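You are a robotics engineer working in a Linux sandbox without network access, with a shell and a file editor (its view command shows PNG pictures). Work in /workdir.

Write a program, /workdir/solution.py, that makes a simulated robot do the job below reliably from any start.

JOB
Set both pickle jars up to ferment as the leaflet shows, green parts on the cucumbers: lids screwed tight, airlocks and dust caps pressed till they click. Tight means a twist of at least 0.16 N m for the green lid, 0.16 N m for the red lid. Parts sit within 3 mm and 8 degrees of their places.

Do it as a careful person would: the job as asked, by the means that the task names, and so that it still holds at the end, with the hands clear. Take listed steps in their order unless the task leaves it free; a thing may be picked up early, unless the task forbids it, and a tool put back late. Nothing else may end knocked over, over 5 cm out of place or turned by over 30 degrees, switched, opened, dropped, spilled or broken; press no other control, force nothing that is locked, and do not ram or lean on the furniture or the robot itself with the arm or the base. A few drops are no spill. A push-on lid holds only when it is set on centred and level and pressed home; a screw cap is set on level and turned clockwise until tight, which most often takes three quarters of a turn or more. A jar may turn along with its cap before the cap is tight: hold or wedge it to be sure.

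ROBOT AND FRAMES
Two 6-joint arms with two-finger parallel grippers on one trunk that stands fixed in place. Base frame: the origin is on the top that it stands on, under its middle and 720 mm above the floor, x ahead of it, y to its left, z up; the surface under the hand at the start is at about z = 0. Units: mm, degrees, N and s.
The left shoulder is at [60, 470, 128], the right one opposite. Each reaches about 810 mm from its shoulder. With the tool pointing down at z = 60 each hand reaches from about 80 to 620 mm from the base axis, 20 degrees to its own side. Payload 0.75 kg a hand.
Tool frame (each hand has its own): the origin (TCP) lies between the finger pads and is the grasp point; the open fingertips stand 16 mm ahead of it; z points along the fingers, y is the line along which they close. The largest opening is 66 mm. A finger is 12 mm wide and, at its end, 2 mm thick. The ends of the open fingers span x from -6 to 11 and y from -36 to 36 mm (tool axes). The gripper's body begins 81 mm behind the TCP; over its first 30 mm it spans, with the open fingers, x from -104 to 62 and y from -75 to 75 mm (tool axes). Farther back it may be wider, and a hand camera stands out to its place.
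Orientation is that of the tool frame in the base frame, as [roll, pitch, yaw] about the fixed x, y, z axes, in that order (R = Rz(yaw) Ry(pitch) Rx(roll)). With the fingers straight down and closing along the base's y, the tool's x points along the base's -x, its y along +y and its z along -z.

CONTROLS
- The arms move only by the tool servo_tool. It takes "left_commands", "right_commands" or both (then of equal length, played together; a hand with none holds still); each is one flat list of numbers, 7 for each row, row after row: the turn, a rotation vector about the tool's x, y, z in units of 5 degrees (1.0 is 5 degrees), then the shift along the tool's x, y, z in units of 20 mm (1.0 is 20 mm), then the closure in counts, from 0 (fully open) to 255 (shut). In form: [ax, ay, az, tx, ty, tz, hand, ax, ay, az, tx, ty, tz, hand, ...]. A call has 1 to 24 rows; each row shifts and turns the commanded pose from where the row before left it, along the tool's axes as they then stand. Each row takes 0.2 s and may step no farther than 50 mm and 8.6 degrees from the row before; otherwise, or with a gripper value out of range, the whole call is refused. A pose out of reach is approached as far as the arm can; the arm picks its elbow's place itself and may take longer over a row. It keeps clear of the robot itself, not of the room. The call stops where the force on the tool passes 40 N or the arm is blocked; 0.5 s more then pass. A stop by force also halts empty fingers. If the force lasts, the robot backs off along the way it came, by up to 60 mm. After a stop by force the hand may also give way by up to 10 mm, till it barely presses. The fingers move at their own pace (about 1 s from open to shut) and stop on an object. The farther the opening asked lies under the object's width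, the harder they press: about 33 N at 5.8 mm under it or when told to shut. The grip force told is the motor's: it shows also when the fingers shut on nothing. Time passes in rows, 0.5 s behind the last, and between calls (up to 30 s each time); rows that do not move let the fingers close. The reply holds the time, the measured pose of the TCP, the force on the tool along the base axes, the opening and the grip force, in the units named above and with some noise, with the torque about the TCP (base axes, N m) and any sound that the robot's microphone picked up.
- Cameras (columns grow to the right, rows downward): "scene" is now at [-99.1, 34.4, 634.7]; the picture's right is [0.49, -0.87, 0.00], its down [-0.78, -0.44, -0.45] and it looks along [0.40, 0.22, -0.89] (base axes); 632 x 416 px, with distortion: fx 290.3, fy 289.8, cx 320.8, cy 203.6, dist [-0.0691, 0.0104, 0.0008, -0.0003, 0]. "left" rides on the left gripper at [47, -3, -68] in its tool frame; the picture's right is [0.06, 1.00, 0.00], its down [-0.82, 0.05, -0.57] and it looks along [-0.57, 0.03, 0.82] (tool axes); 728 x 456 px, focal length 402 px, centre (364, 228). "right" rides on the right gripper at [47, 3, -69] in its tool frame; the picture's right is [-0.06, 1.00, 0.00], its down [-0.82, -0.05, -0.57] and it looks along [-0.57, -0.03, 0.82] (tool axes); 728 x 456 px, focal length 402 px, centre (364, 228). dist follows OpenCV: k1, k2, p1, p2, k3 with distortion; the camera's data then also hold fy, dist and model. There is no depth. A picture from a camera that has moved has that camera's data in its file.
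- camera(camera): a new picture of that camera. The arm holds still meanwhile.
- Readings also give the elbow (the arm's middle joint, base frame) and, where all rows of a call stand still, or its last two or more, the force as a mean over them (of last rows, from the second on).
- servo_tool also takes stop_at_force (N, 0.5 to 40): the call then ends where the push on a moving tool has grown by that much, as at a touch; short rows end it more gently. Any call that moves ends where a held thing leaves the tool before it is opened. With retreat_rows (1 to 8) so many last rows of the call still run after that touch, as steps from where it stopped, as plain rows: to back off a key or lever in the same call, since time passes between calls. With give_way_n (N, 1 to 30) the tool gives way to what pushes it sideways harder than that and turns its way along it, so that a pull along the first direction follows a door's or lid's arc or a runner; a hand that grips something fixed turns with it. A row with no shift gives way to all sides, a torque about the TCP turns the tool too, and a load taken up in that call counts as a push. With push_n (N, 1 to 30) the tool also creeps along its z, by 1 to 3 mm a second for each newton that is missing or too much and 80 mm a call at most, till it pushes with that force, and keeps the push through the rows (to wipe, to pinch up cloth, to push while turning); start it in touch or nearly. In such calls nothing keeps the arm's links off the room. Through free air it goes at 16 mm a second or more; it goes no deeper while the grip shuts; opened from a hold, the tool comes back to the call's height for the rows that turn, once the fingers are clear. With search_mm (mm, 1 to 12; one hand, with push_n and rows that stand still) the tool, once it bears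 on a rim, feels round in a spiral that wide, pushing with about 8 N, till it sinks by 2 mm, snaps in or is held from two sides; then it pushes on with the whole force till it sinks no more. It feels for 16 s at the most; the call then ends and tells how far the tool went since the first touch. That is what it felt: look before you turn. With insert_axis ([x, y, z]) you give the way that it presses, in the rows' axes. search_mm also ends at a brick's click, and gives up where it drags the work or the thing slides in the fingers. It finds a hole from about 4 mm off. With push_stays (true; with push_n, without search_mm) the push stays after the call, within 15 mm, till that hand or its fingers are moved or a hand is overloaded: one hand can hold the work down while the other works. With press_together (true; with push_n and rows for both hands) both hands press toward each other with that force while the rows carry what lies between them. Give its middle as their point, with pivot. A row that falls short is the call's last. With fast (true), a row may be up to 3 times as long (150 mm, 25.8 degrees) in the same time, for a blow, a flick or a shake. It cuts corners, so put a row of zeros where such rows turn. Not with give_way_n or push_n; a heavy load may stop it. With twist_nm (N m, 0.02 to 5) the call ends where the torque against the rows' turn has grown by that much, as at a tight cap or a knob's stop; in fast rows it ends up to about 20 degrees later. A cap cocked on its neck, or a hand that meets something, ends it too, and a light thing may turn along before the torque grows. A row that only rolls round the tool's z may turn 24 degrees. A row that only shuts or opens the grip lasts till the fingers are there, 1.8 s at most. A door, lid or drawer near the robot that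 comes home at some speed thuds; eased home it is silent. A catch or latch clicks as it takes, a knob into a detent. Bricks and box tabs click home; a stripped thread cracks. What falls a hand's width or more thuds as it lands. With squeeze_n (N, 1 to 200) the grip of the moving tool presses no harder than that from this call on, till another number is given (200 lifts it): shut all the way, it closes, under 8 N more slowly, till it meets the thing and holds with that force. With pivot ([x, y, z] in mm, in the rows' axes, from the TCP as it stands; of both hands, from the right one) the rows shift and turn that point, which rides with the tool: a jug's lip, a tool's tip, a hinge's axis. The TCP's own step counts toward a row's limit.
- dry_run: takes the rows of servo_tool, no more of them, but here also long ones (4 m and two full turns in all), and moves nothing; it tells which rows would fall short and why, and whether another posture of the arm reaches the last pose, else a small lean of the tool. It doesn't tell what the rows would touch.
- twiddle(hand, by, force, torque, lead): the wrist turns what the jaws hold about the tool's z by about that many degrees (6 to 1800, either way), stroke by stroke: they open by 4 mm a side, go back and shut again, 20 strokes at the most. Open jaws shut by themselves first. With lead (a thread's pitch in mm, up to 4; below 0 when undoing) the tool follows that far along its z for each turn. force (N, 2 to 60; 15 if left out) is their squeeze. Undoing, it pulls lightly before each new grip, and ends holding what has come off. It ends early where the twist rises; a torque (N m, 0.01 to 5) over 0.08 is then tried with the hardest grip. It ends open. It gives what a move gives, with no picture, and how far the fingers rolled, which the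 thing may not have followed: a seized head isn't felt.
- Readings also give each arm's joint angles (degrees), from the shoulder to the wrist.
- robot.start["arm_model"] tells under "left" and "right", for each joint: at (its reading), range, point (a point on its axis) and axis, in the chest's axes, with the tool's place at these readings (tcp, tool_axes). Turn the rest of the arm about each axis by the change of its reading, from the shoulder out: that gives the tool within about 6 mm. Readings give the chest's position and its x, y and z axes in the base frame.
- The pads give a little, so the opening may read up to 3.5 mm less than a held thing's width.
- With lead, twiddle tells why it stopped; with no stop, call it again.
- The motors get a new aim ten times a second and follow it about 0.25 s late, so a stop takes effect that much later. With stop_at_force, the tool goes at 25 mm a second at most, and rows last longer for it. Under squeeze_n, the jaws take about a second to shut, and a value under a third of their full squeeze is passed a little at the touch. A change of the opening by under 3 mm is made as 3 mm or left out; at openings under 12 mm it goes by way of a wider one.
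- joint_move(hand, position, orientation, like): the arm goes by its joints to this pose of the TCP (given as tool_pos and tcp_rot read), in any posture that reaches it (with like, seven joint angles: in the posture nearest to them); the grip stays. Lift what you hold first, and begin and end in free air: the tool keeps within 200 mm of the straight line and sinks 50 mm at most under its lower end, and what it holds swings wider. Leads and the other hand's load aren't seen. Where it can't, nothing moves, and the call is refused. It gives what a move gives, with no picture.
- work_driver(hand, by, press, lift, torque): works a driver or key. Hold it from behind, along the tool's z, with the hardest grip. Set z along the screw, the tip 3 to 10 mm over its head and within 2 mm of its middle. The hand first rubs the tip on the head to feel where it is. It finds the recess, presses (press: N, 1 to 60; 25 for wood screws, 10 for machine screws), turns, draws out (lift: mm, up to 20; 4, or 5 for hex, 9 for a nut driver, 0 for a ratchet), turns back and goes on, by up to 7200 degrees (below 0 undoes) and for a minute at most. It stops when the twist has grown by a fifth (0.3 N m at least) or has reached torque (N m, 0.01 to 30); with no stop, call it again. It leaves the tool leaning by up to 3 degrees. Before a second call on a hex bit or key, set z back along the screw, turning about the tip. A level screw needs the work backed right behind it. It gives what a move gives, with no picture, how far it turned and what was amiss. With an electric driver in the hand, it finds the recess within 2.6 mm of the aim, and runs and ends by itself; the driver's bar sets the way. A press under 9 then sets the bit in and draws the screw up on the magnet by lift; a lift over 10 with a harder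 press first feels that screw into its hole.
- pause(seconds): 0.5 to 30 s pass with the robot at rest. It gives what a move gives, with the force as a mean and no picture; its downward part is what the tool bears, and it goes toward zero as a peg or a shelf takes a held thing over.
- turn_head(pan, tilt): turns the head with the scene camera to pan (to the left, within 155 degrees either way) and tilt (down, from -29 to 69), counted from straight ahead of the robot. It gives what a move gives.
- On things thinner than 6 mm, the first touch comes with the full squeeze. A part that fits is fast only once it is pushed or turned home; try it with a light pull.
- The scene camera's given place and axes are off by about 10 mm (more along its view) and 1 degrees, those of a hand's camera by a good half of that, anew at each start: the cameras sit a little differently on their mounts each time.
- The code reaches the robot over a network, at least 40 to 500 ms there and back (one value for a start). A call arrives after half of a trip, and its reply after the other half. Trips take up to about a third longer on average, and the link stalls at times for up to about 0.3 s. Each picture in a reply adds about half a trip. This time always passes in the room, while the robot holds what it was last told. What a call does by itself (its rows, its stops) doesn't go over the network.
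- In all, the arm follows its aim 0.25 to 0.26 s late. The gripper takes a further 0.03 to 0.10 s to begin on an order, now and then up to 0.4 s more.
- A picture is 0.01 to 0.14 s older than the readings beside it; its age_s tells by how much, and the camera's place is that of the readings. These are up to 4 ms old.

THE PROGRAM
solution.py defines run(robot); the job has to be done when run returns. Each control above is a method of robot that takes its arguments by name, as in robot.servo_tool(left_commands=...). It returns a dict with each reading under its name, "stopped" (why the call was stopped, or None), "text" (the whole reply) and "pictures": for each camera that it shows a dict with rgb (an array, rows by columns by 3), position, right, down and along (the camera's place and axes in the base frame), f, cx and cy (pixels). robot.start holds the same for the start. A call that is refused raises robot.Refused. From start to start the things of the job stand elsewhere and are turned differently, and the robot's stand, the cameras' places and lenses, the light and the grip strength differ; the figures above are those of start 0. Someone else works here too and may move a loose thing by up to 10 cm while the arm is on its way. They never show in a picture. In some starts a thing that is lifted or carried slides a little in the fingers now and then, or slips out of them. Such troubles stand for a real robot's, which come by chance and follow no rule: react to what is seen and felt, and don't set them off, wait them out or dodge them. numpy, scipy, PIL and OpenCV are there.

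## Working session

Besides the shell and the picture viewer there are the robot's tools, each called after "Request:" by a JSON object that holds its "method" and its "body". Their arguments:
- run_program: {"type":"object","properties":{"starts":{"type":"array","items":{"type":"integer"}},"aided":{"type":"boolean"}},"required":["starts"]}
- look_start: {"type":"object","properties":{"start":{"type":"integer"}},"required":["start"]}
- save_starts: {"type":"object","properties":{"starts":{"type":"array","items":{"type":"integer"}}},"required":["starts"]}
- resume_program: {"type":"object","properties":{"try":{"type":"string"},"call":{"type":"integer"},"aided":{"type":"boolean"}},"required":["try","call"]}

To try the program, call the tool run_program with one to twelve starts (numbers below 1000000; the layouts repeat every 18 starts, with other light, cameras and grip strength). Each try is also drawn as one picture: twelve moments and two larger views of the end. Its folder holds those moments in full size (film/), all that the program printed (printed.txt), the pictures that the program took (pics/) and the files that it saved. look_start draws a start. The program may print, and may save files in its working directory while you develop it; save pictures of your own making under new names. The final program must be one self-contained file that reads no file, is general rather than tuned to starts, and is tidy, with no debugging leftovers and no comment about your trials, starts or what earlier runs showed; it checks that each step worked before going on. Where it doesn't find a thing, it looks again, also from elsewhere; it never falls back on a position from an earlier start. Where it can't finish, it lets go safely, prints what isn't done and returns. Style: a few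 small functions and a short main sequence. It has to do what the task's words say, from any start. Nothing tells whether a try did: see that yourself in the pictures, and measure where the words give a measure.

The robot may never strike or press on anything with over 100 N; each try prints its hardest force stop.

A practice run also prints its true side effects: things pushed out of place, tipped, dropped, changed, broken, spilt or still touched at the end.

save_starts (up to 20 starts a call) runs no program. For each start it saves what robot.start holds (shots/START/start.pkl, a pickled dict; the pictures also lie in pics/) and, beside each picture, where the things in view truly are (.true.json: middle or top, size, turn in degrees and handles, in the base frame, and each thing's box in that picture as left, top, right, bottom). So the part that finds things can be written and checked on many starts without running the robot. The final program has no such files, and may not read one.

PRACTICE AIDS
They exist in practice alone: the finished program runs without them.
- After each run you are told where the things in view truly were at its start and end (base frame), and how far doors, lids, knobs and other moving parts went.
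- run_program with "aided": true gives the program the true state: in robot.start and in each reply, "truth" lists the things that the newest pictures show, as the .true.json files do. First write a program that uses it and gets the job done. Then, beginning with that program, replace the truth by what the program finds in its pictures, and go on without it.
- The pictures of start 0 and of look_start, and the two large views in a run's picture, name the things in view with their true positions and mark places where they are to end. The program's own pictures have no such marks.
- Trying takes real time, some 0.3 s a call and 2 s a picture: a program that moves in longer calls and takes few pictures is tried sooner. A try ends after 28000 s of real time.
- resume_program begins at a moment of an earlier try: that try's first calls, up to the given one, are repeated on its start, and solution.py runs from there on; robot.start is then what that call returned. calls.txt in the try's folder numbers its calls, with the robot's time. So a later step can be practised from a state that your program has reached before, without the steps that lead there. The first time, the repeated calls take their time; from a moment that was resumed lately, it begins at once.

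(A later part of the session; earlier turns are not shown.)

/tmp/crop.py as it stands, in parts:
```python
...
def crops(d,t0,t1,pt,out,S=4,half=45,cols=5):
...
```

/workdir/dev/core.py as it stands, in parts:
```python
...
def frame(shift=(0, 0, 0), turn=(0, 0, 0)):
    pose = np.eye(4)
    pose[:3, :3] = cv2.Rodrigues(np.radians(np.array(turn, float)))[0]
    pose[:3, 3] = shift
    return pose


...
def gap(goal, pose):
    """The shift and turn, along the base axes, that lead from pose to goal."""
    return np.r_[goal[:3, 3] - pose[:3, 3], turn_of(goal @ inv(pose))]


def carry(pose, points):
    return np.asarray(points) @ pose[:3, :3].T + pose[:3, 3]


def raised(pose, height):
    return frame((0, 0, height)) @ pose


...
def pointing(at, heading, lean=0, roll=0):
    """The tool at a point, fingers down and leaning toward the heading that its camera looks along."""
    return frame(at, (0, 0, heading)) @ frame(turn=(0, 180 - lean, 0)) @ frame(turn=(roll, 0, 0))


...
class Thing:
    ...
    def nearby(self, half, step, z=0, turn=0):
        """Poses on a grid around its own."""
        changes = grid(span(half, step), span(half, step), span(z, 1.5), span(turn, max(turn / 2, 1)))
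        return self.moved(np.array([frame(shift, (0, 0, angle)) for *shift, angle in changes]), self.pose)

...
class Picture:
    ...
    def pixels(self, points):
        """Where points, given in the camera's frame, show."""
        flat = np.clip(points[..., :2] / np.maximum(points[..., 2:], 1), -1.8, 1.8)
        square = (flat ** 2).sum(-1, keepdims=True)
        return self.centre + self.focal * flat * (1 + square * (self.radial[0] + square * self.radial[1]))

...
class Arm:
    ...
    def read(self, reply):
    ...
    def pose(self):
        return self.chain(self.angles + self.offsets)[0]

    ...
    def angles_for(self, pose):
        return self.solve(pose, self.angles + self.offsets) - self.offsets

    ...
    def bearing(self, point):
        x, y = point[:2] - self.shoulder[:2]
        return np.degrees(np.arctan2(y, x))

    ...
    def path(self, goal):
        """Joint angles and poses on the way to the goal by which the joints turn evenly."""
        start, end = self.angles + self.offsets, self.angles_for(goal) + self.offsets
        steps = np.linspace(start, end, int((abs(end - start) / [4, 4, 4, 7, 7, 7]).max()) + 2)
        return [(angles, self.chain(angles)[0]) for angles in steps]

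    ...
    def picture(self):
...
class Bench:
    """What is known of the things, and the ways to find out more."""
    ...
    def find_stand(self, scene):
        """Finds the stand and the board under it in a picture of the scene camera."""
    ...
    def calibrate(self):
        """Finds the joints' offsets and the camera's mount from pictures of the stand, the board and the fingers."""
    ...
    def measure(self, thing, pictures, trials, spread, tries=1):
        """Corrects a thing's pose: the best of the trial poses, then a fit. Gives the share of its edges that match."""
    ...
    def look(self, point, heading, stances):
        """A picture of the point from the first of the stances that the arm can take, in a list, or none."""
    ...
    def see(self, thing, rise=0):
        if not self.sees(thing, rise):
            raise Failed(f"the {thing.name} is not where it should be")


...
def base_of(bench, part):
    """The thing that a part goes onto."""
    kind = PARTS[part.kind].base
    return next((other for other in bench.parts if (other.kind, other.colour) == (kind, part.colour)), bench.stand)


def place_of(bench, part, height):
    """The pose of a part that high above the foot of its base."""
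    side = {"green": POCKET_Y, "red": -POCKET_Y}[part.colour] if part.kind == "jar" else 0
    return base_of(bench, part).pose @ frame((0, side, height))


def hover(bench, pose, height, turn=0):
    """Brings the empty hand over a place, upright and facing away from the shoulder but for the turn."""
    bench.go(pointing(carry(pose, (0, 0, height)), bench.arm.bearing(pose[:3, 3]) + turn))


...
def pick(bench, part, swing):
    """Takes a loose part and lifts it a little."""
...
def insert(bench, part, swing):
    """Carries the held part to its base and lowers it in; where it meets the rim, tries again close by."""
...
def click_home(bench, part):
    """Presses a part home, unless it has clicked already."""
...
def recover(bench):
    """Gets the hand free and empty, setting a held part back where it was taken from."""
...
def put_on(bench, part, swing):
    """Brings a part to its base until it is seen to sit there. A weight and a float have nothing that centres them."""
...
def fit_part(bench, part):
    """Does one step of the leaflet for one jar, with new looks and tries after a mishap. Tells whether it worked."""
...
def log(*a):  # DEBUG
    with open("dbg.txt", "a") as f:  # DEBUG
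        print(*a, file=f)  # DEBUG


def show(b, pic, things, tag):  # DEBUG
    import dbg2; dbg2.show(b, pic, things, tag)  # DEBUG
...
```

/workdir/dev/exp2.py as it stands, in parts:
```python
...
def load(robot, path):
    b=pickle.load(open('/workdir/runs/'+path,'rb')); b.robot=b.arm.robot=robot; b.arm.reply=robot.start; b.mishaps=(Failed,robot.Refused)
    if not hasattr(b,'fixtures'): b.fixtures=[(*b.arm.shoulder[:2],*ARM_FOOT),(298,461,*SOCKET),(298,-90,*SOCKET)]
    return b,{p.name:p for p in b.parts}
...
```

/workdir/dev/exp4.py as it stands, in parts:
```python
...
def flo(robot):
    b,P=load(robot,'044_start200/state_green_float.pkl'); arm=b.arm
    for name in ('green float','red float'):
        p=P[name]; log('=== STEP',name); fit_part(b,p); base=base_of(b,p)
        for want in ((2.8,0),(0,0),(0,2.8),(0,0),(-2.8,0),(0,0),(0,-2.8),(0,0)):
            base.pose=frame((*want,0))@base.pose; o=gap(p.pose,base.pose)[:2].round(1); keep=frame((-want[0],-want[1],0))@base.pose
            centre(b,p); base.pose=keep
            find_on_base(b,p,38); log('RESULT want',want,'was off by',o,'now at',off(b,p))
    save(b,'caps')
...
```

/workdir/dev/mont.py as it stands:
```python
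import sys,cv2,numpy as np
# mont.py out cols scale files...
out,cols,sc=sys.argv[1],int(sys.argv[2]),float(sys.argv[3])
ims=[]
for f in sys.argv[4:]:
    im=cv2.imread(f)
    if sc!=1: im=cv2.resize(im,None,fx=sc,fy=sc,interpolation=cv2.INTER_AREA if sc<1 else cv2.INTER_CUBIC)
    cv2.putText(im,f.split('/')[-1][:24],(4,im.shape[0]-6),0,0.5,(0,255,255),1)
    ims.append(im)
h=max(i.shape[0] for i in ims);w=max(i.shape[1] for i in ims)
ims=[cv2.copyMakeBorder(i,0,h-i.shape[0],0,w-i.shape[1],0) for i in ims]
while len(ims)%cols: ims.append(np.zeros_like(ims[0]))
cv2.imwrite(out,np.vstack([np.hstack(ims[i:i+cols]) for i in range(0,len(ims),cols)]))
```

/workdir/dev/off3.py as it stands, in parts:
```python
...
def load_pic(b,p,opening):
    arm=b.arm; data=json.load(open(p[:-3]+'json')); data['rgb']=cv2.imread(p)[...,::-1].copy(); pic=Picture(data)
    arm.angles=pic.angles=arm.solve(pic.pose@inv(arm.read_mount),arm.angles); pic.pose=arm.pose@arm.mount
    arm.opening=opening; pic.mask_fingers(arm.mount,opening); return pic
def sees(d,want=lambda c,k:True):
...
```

```bash
cd /workdir; cat > /tmp/bias.py <<'E'
import sys; sys.path.insert(0,'/workdir/dev')
from off3 import *
for d in sorted(glob.glob('/workdir/runs/025_*')+glob.glob('/workdir/runs/023_*'))[int(sys.argv[1])::2]:
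    tr={'green':[],'red':[]}
    for blk in open(d+'/dbg.txt').read().split('=== STEP ')[1:]:
        col,kind=blk.split()[:2]
        for l in re.findall(r'TRUTH (.*)',blk) if kind in('float','cap') else ():
            T={n:np.array(c) for n,c,*_ in eval(l)}
            if 'float' in T and 'airlock' in T: tr[col].append((T['float']-T['airlock'])[:2])
    done=set()
    try:
      for b,c,k,pic,prior,at,m in sees(d,lambda c,k:k=='float'):
        if at[2]<100 or c in done or not tr[c]: continue
        done.add(c)
        a=Thing('airlock',c); a.pose=frame((at[0],at[1],at[2]-38))
        ma=b.measure(a,[pic],a.nearby(4,1,1.5),(2,2,1,.01,.01,2))
        t=np.mean(tr[c],0); B=np.radians(b.arm.bearing(a.pose[:3,3])); R=np.array([[np.cos(B),np.sin(B)],[-np.sin(B),np.cos(B)]]); res=[]
        for rise,sz in ((0,.01),(1.5,1)):
            f=Thing('float',c); f.pose=a.pose@frame((0,0,38))
            mf=b.measure(f,[pic],f.nearby(4,1,rise),(2,2,sz,.01,.01,2))
            res+=[*R@(gap(f.pose,a.pose)[:2]-t),mf]
        print(d[-3:],c[0],*np.round(res,2))
    except AssertionError: pass
E
(python /tmp/bias.py 0 > /tmp/d0 2>&1 & python /tmp/bias.py 1 > /tmp/d1 2>&1; wait); cat /tmp/d0 /tmp/d1 > /tmp/d2; python - <<'E'
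import numpy as np
L=[l.split() for l in open('/tmp/d2')]
if any(len(l)!=8 for l in L): print(open('/tmp/d2').read()[-800:])
for c in 'gr':
    a=np.array([l[2:] for l in L if len(l)==8 and l[1]==c],float); print(c,len(a),'mean',a.mean(0).round(2),'std',a.std(0).round(2),'min match',a[:,[2,5]].min(0))
E
```

```text
g 17 mean [-0.31  0.14  0.97 -0.03  0.16  0.97] std [0.42 0.32 0.08 0.39 0.33 0.06] min match [0.73 0.76]
r 17 mean [-0.3  -0.02  0.95 -0.11  0.01  0.96] std [0.55 0.22 0.08 0.56 0.22 0.08] min match [0.75 0.69]
```

Request:
{"method": "save_starts", "body": {"starts": [300,301,302,303,304,305,306,307,308,309,310,311]}}

```text
shots/300: start.pkl, pics/000_scene.true.json, pics/000_right.true.json, pics/000_left.true.json
shots/301: start.pkl, pics/000_scene.true.json, pics/000_right.true.json, pics/000_left.true.json
shots/302: start.pkl, pics/000_scene.true.json, pics/000_right.true.json, pics/000_left.true.json
shots/303: start.pkl, pics/000_scene.true.json, pics/000_right.true.json, pics/000_left.true.json
shots/304: start.pkl, pics/000_scene.true.json, pics/000_right.true.json, pics/000_left.true.json
shots/305: start.pkl, pics/000_scene.true.json, pics/000_right.true.json, pics/000_left.true.json
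shots/306: start.pkl, pics/000_scene.true.json, pics/000_right.true.json, pics/000_left.true.json
shots/307: start.pkl, pics/000_scene.true.json, pics/000_right.true.json, pics/000_left.true.json
shots/308: start.pkl, pics/000_scene.true.json, pics/000_right.true.json, pics/000_left.true.json
shots/309: start.pkl, pics/000_scene.true.json, pics/000_right.true.json, pics/000_left.true.json
shots/310: start.pkl, pics/000_scene.true.json, pics/000_right.true.json, pics/000_left.true.json
shots/311: start.pkl, pics/000_scene.true.json, pics/000_right.true.json, pics/000_left.true.json
```

```bash
cd /workdir; cat > dev/off4.py <<'E'
"""calibrates offline from a final (no debug) run's pictures"""
import sys; sys.path.insert(0,'/workdir/dev')
from off3 import *
class Rob:
    Refused=KeyError
    def joint_move(self,**k): raise KeyError
def bench_of(d):
    r=Rob(); r.start=pickle.load(open('/workdir/shots/%s/start.pkl'%d.split('start')[-1],'rb'))
    b=Bench(r); pics=sorted(glob.glob(d+'/pics/*_left.png'),key=lambda f:int(f.split('/')[-1].split('_')[0]))
    pics=[p for p in pics if '/000_' not in p]; it=iter(pics)
    def travel(goal,*a): b.arm.angles=b.arm.angles_for(goal)
    b.arm.travel=travel; b.arm.picture=lambda: load_pic(b,next(it),66)
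    b.find_stand(Picture(r.start['pictures']['scene'])); b.calibrate(); return b,pics
E
cat > /tmp/fl.py <<'E'
import sys; sys.path.insert(0,'/workdir/dev')
from off4 import *
for d in sorted(glob.glob(f'/workdir/runs/{sys.argv[1]}_*'))[int(sys.argv[2])::2]:
    b,pics=bench_of(d); out={'green':[],'red':[]}
    for c,y in (('green',55),('red',-55)):
        s=b.stand.pose[:3,3]+(0,y,0); B=b.arm.bearing(s); b.arm.angles=b.arm.angles_for(pointing(s+(0,0,240),B))
        for p in pics[-42:]:
            pos=np.array(json.load(open(p[:-3]+'json'))['position'])
            want=(pointing(s+(0,0,245),B)@b.arm.read_mount)[:3,3]
            if norm((pos-want)[:2])>30 or not 310<pos[2]<350: continue
            pic=load_pic(b,p,66); a=Thing('airlock',c); a.pose=frame(s+(0,0,116))
            ma=b.measure(a,[pic],a.nearby(6,1,1.5),(2,2,1,.01,.01,2)); res=[]
            if ma<0.75: continue
            for rise,sz in ((0,.01),(1.5,1)):
                f=Thing('float',c); f.pose=a.pose@frame((0,0,38))
                mf=b.measure(f,[pic],f.nearby(6,1,rise),(2,2,sz,.01,.01,2)); res+=[*gap(f.pose,a.pose)[:2],mf]
            if res[2]>0.6: out[c].append('%s(%.1f,%.1f|%.1f,%.1f)'%(p.split('/')[-1][:-9],*res[:2],*res[3:5]))
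    print(d[-3:],*[c[0]+' '+' '.join(v) for c,v in out.items()],sep='\n    ')
E
(python /tmp/fl.py 047 0 > /tmp/d0 2>&1 & python /tmp/fl.py 047 1 > /tmp/d1 2>&1; wait); cat /tmp/d0 /tmp/d1 | cut -c1-200
```

```text
300
    g 817(-1.5,-0.9|-1.2,-1.1) 818(-1.5,-0.9|-1.2,-1.1) 844(-0.3,-0.1|-0.1,-0.2) 845(-0.3,-0.0|-0.1,-0.2) 904(-0.3,-0.0|-0.1,-0.2)
    r 899(-0.9,1.5|-0.6,1.2) 900(-0.8,1.5|-0.6,1.3) 986(-0.8,1.4|-0.6,1.2)
302
    g 902(-0.4,1.1|-0.1,0.9) 903(-0.3,1.1|-0.0,0.9) 991(-0.3,1.1|-0.1,0.9)
    r 987(0.4,0.8|0.6,0.6) 988(0.4,0.8|0.6,0.5) 1076(0.4,0.7|0.6,0.5)
304
    g 816(0.7,0.4|0.9,0.2) 817(0.7,0.4|0.9,0.2) 886(0.7,0.3|1.0,0.2)
    r 882(0.2,-0.3|0.5,-0.5) 883(0.3,-0.3|0.3,-0.4) 953(0.3,-0.3|0.4,-0.4)
306
    g 781(-0.7,-0.7|-0.6,-0.8) 782(-0.7,-0.7|-0.6,-0.8) 856(-0.8,-0.6|-0.5,-0.8)
    r 725(5.3,4.2|5.3,4.2) 851(-0.9,-0.3|-0.8,-0.5) 852(-0.9,-0.3|-0.7,-0.5) 953(-0.9,-0.3|-0.9,-0.3)
308
    g 828(1.7,-0.7|1.7,-0.7) 829(1.6,-0.6|1.8,-0.8) 852(1.0,-0.4|1.2,-0.5) 853(1.0,-0.4|1.2,-0.5) 918(1.0,-0.4|1.2,-0.5)
    r 914(1.3,0.8|1.3,0.8) 915(1.3,0.9|1.3,0.8) 988(1.3,0.8|1.3,0.9)
310
    g 737(-0.6,0.2|-0.4,-0.1) 738(-0.7,0.2|-0.4,-0.1) 807(-0.6,0.1|-0.4,-0.1)
    r 803(0.8,0.4|0.9,0.3) 804(0.8,0.4|0.9,0.3) 909(0.8,0.4|0.9,0.3)
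301
    g 719(0.8,0.2|1.1,0.1) 720(0.8,0.2|0.9,0.2) 782(0.7,0.3|1.0,0.2)
    r 778(-0.5,0.6|-0.2,0.4) 779(-0.5,0.6|-0.2,0.4) 893(-0.4,0.6|-0.2,0.4)
303
    g 733(-1.3,-1.0|-1.2,-1.1) 734(-1.4,-1.0|-1.1,-1.2) 796(-1.3,-1.0|-1.1,-1.2)
    r 792(-0.3,-0.4|-0.1,-0.6) 793(-0.3,-0.4|-0.1,-0.6) 874(-0.3,-0.4|-0.1,-0.6)
305
    g 734(-0.0,0.5|0.4,0.2) 735(-0.0,0.6|0.4,0.2) 807(-0.0,0.6|0.4,0.2)
    r 803(0.5,0.5|0.9,0.0) 804(0.5,0.4|0.9,0.1) 875(0.4,0.6|0.9,0.1)
307
    g 725(-0.8,-1.9|-0.7,-2.0) 726(-0.8,-1.8|-0.7,-2.0) 753(0.2,-0.7|0.5,-0.9) 754(0.2,-0.7|0.5,-0.9) 818(0.3,-0.7|0.4,-0.8)
    r 814(-0.2,0.3|-0.1,0.2) 815(-0.1,0.2|-0.1,0.3) 905(-0.1,0.2|-0.1,0.2)
309
    g 755(-1.5,1.0|-1.2,0.8) 756(-1.6,1.0|-1.1,0.8) 820(-1.5,1.0|-1.2,0.8)
    r 816(-1.5,1.0|-1.3,0.8) 817(-1.4,1.0|-1.3,0.9) 887(-1.3,0.9|-1.3,0.9)
311
    g 797(0.6,1.4|0.9,1.2) 798(0.6,1.4|0.9,1.3) 883(0.6,1.4|0.8,1.3)
    r 858(1.0,-2.2|1.3,-2.4) 859(1.0,-2.1|1.3,-2.5) 879(-0.3,-0.1|-0.2,-0.2) 880(-0.4,-0.1|-0.1,-0.3) 953(-0.4,-0.0|-0.1,-0.4)
```

```bash
cd /workdir
cat >> dev/exp4.py <<'E'
def rel(b,c,pics,what):
    a=Thing('airlock',c); a.pose=[p for p in b.parts if p.name==c+' airlock'][0].pose; keep=b.held
    cap=[p for p in b.parts if p.name==c+' cap'][0]
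    b.held=cap if cap.pose[2,3]>150 else None
    ma=b.measure(a,pics,a.nearby(3,1,1.5),(2,2,1,.01,.01,2))
    f=Thing('float',c); f.pose=a.pose@frame((0,0,38))
    mf=b.measure(f,pics,f.nearby(3.5,0.5),(2,2,.01,.01,.01,2))
    for p in pics: dbg2.show(b,p,[a,f],what)
    b.held=keep
    tr=pics[-1].truth; tr=tr['things'] if isinstance(tr,dict) else tr or []
    T={t['name'].split()[-1]:np.array(t['centre']) for t in tr if 'yaw' in t and np.hypot(*(np.array(t['centre'][:2])-a.pose[:2,3]))<30}
    log('RESULT',c,what,gap(f.pose,a.pose)[:2].round(1),round(ma,2),round(mf,2),'true',(T['float']-T['airlock'])[:2] if 'float' in T and 'airlock' in T else None)
def top(b,c,what):
    a=[p for p in b.parts if p.name==c+' airlock'][0]
    hover(b,a.pose,133); rel(b,c,[b.arm.picture()],what)
def side(b,c,what):
    a=[p for p in b.parts if p.name==c+' airlock'][0]; m=carry(a.pose,(0,0,50))
    rel(b,c,sum((b.look(m,h,[(130,35),(150,30),(170,25),(200,10)]) for h in ((-10,60) if c=='green' else (-30,40))),[]),what)
def jolt(robot):
    b,P=load(robot,'044_start200/state_green_float.pkl'); arm=b.arm
    for name in ('green float','red float'): fit_part(b,P[name])
    for c in ('green','red'):
        part=P[c+' cap']; top(b,c,'top0'); side(b,c,'side0')
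        for k in range(3):
            hover(b,place_of(b,part,78),55); b.see(base_of(b,part),1.5); pick(b,part,0); insert(b,part,0)
            recover(b); top(b,c,'onoff')
        put_on(b,part,0); b.placed.append(part); side(b,c,'set')
        click_home(b,part); side(b,c,'pressed')
E
sed -i 's/import caps as/import jolt as/' solution.py; cat > solution.py <<'E'
import sys; sys.path.insert(0,'/workdir/dev')
from exp4 import jolt as run
E
```

```text
(no output)
```

Request:
{"method": "resume_program", "body": {"try": "044_start200", "call": 692, "aided": true}}

```text
start 200: the program crashed; ended at 1544 s after 510 calls; force stops 0; side effects: none; picture: runs/049_start200/film.png
truly, at the start (base frame, mm): cucumber jar middle [320.0, 365.0, 65.0], turned -90.0 degrees; pickle weight middle [225.0, 255.0, 24.0], turned -90.0 degrees; airlock float middle [220.0, 503.0, 29.0], turned -90.0 degrees; onion jar middle [320.0, 5.0, 65.0], turned -90.0 degrees; pickle weight middle [225.0, 115.0, 24.0], turned -90.0 degrees; airlock float middle [220.0, -133.0, 29.0], turned -90.0 degrees; green lid middle [226.0, 345.0, 24.0], turned -90.0 degrees; green airlock middle [295.0, 460.0, 51.0], turned -90.0 degrees; green dust cap middle [220.0, 433.0, 18.0], turned -90.0 degrees; red lid middle [226.0, 25.0, 24.0], turned -90.0 degrees; red airlock middle [295.0, -90.0, 51.0], turned -90.0 degrees; red dust cap middle [220.0, -63.0, 18.0], turned -90.0 degrees; teal gym shorts middle [409.0, -324.0, 34.0], its own corners (two of the hem, then the upper outer ends) [[363.0, -314.0, 1.0], [372.0, -443.0, 1.0], [476.0, -442.0, 5.0], [502.0, -294.0, 2.0]], the middle of its top edge [429.0, -400.0, 1.0], 18% lying open; pickling leaflet middle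 [555.0, 435.0, 133.0], turned -90.0 degrees; jar stand middle [330.0, 185.0, 27.0], turned -90.0 degrees; pickling board middle [300.0, 185.0, 11.0], turned -90.0 degrees
truly, at the end (base frame, mm): airlock float middle [332.0, 239.0, 182.0], turned -155.0 degrees; onion jar middle [329.0, 130.0, 75.0], turned -93.0 degrees; airlock float middle [329.0, 129.0, 182.0], turned -69.0 degrees; green lid middle [330.0, 240.0, 126.0], turned 119.0 degrees; green airlock middle [330.0, 240.0, 166.0], turned -131.0 degrees; green dust cap middle [330.0, 240.0, 203.0], turned -159.0 degrees; red lid middle [329.0, 130.0, 126.0], turned 145.0 degrees; red airlock middle [329.0, 130.0, 166.0], turned -70.0 degrees; red dust cap middle [221.0, -65.0, 18.0], turned -74.0 degrees; teal gym shorts middle [409.0, -324.0, 34.0], its own corners (two of the hem, then the upper outer ends) [[363.0, -314.0, 1.0], [372.0, -443.0, 1.0], [476.0, -442.0, 5.0], [502.0, -294.0, 2.0]], the middle of its top edge [429.0, -400.0, 1.0], 18% lying open; pickling board middle [300.0, 185.0, 11.0], turned -90.0 degrees; jar stand middle [330.0, 185.0, 27.0], turned -91.0 degrees
Traceback (most recent call last):
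  File "/workdir/dev/exp4.py", line 63, in jolt
    hover(b,place_of(b,part,78),55); b.see(base_of(b,part),1.5); pick(b,part,0); insert(b,part,0)
                                                                 ~~~~^^^^^^^^^^
  File "/workdir/dev/core.py", line 964, in pick
    bench.see_held()
    ~~~~~~~~~~~~~~^^
  File "/workdir/dev/core.py", line 873, in see_held
    raise Failed(f"the {part.name} is not in the fingers")
core.Failed: the red cap is not in the fingers
```

```bash
cd /workdir; grep "RESULT\|HOP\|DRAG\|levelled\|HEARD\|MISHAP\|gripped\|STOP" runs/049_start200/dbg.txt | cut -c1-130; tail -8 runs/049_start200/dbg.txt | cut -c1-130; grep -B14 -A1 HEARD runs/049_start200/dbg.txt | cut -c1-100; ls runs/049_start200/ov*{side0,set,pressed}.jpg runs/049_start200/ov* | grep -c .; python dev/mont.py /tmp/m.jpg 3 0.6 runs/049_start200/ov*_green_airlock_{side0,pressed}.jpg $(ls runs/049_start200/ov* | tail -2)
```

```text
  gripped 19.9 33.8 [-0.6 -0.4  0.8 -0.1  0.1  0.1]
   DRAG [-1.9  1.3 -0. ] [-2.3  0.9 -0.2] 0.66
  gripped 20.2 32.7 [ 0.4  0.1  0.3 -0.1 -0.1 -0.2]
RESULT green top0 [ 0.2 -0.6] 0.91 1.0 true [ 1. -1.]
RESULT green side0 [ 0.  -0.5] 0.81 1.0 true [ 1. -1.]
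  gripped 39.4 33.0 [ 1.6 -1.2  0.6 -0.1 -0.2  0.3]
     levelled [-0.2 -0.4  1.  -0.1 -0.2 -0.1] 1.47
RESULT green onoff [ 0.9 -1.1] 0.94 1.0 true [ 1. -2.]
  gripped 40.0 33.3 [-0.3  0.5 -0.2  0.1  0.1 -0.7]
     levelled [-0.1  0.7  0.6 -0.2 -0.2  0.1] -2.2
RESULT green onoff [ 1.3 -1.6] 0.9 1.0 true [ 2. -2.]
  gripped 39.4 33.3 [-0.  -0.3 -1.2 -0.1  0.2  0.3]
     levelled [ 0.9 -0.7  0.8  0.1 -0.3  0.2] 0.16
RESULT green onoff [ 1.4 -1.7] 0.87 1.0 true [ 2. -2.]
  gripped 39.9 32.4 [-0.7 -0.3 -1.  -0.   0.2 -0.5]
     levelled [-0.1  0.3  0.5  0.1 -0.1  0.2] -1.49
RESULT green set [-1.  -1.8] 0.89 0.86 true [ 2. -1.]
      HEARD snap
RESULT green pressed [-1.1 -1.7] 0.86 0.89 true [ 2. -1.]
RESULT red top0 [ 0.2 -0.5] 0.89 1.0 true [ 0. -1.]
RESULT red side0 [-3.4  0.1] 0.92 0.86 true [ 0. -1.]
  gripped 39.4 33.4 [ 0.6  0.2 -0.3 -0.3 -0.1  0.2]
     levelled [-0.4  1.   1.  -0.3 -0.3 -0.1] -1.95
RESULT red onoff [ 0.2 -0.5] 0.91 1.0 true [ 0. -1.]
  gripped 0.0 26.6 [-0.9  0.6  0.6  0.   0.2 -0.3]
   measure red airlock [-0.11  0.08 -0.02 -0.   -0.   -0.06] [0.89]
   AT red airlock [324.45 122.69 127.61] 0.89
PICK red cap heading -75.0 tilt 1.0 own 0.0 room 25.0
   measure red cap [ 0.6   3.98 -0.03 -0.   -0.   -0.02] [0.53]
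   AT red cap [213.86 -64.72  20.76] 0.53
   settle 4 [-0.57  0.74 -1.32  0.27  0.2  -0.01]
   settle 11 [-0.03 -1.43  0.37 -0.22  0.09 -0.  ]
  gripped 0.0 26.6 [-0.9  0.6  0.6  0.   0.2 -0.3]
   settle 3 [-0.18  0.5   1.04 -0.11  0.22 -0.06]
     h 5.1 [-0.2 -0.8  5.7] 1.28
     h 3.3 [ 0.1 -0.4  4.4] 1.4
     h 1.4 [1.1 0.  3.3] 1.85
     h -0.4 [ 0.4 -0.6  1.1] 1.98
     h -2.3 [ 0.3 -0.7 -0.9] 3.14
     h -4.1 [ 0.8 -0.8 -1.1] 8.25
     press 6 [-0.1  0.1 -0. ] 8.49
     press 8 [-0.2  0.  -0.2] 13.2
     press 10 [-0.5  0.1 -0.2] 12.87
     press 12 [-0.6  0.2 -0.2] 14.71
     press 14 [-0.7  0.4 -0.2] 16.41
     press 16 [-0.9  0.5 -0.3] 18.63
     press 18 [-1.   0.5 -0.3] 20.28
      HEARD snap
     press 20 [-0.8  0.5 -1.3] 20.46
75
```

View /tmp/m.jpg

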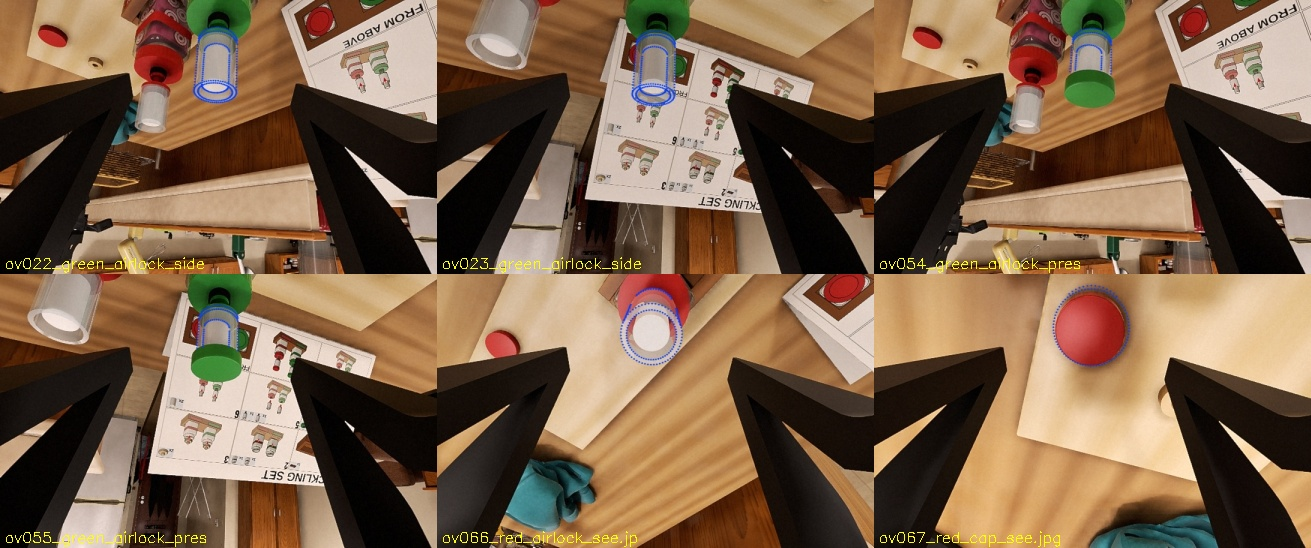

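```bash
cd /workdir; cat > /tmp/side.py <<'E'
import sys; sys.path.insert(0,'/workdir/dev')
from off3 import *
d='/workdir/runs/049_start200'
b=pickle.load(open('/workdir/runs/044_start200/state_green_float.pkl','rb')); P={p.name:p for p in b.parts}
pics=sorted(glob.glob(d+'/pics/*_left.png'),key=lambda f:int(f.split('/')[-1].split('_')[0]))
small=np.array([cv2.resize(cv2.imread(p),(91,57),interpolation=cv2.INTER_AREA).astype(float) for p in pics])
def src(f,k0):
    s=cv2.resize(cv2.imread(f),(91,57),interpolation=cv2.INTER_AREA).astype(float)
    return k0+np.median(abs(small[k0:]-s).reshape(len(small)-k0,-1),axis=1).argmin()
k=0; crops=[]
for c,w,g in (('green','side0',(0.2,-0.6)),('green','set',(1.4,-1.7)),('green','pressed',(1.4,-1.7)),('red','side0',(0.2,-0.5))):
    ps=[]
    for f in sorted(glob.glob(d+f'/ov*_{c}_airlock_{w}.jpg')):
        k=src(f,k); ps.append(load_pic(b,pics[k],66)); k+=1
    for p in ps:
        a=Thing('airlock',c); a.pose=P[c+' airlock'].pose; cap=Thing('cap',c); cap.pose=raised(a.pose,70); b.held=cap if w!='side0' else None
        b.measure(a,[p],a.nearby(3,1,1.5),(2,2,1,.01,.01,2))
        u=p.pixels(carry(inv(p.pose)@a.pose,(0,0,50))).round().astype(int)
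        crops.append(cv2.resize(p.rgb[max(u[1]-60,0):u[1]+60,u[0]-50:u[0]+50,::-1],(300,360),interpolation=cv2.INTER_CUBIC))
cv2.imwrite('/tmp/m.jpg',np.vstack([np.hstack(crops[:4]),np.hstack((crops[4:]+[crops[0]*0]*4)[:4])]))
E
python /tmp/side.py; grep -A14 "around" runs/049_start200/dbg.txt | grep "^     h\|levelled" | tail -48 | awk '/levelled/{print p2; print p1; print; next}{p2=p1;p1=$0}'; grep "SEAT green cap" runs/049_start200/dbg.txt
```

```text
     h 0.0 [ 0.5 -1.   0.1] 6.93
     h -1.8 [ 0.4 -0.9 -0. ] 7.74
     levelled [-0.2 -0.4  1.  -0.1 -0.2 -0.1] 1.47
     h -1.8 [ 0.7 -1.   0.7] 3.99
     h -3.5 [ 0.4 -0.5  0.8] 5.72
     levelled [-0.1  0.7  0.6 -0.2 -0.2  0.1] -2.2
     h 0.0 [ 0.6 -0.6  0.7] 4.16
     h -1.8 [ 0.7 -0.9  0.2] 6.23
     levelled [ 0.9 -0.7  0.8  0.1 -0.3  0.2] 0.16
     h 0.0 [ 0.7 -0.6  1.2] 4.64
     h -1.8 [ 0.8 -0.7  0.5] 8.79
     levelled [-0.1  0.3  0.5  0.1 -0.1  0.2] -1.49
     h 0.0 [ 0.1 -0.2  1.5] 4.2
     h -1.8 [ 0.3 -0.9 -0.3] 8.91
     levelled [-0.4  1.   1.  -0.3 -0.3 -0.1] -1.95
  SEAT green cap [-0.3 -0.   0.2 -0.  -0.  -0. ]
```

View /tmp/m.jpg

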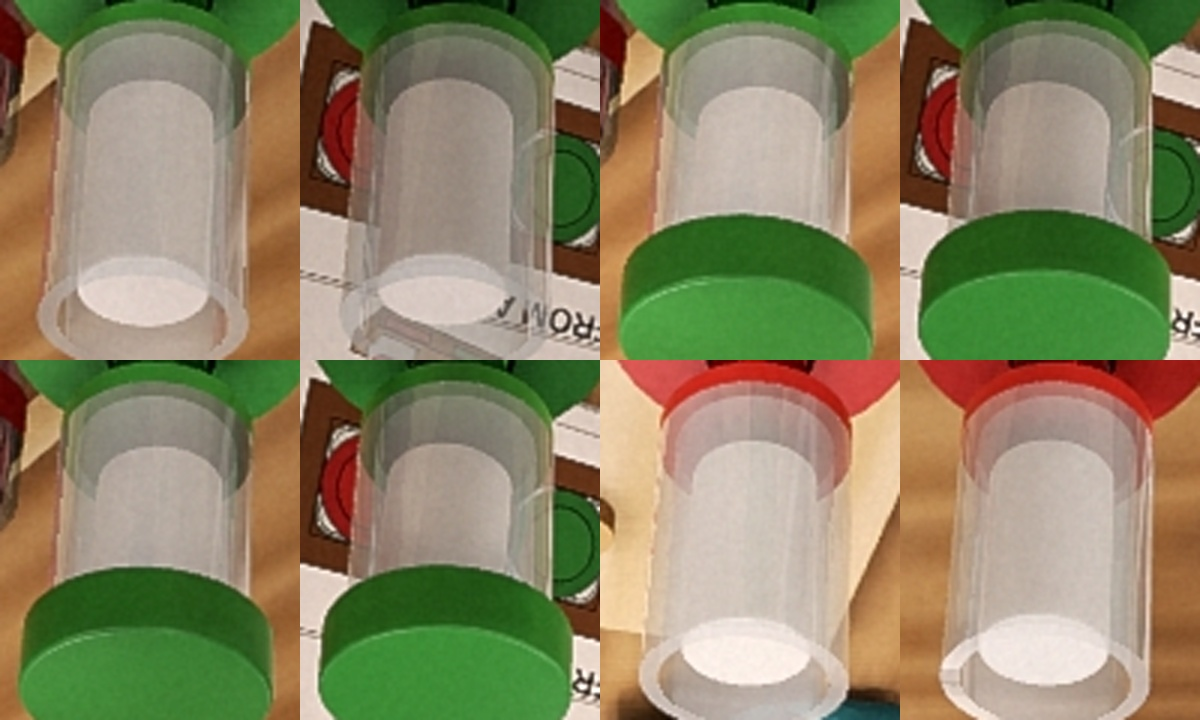

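```bash
cd /workdir && cp dev/final_047.py solution.py && diff dev/core.py dev/core_047.py && wc -l solution.py
```

```text
1266 solution.py
```

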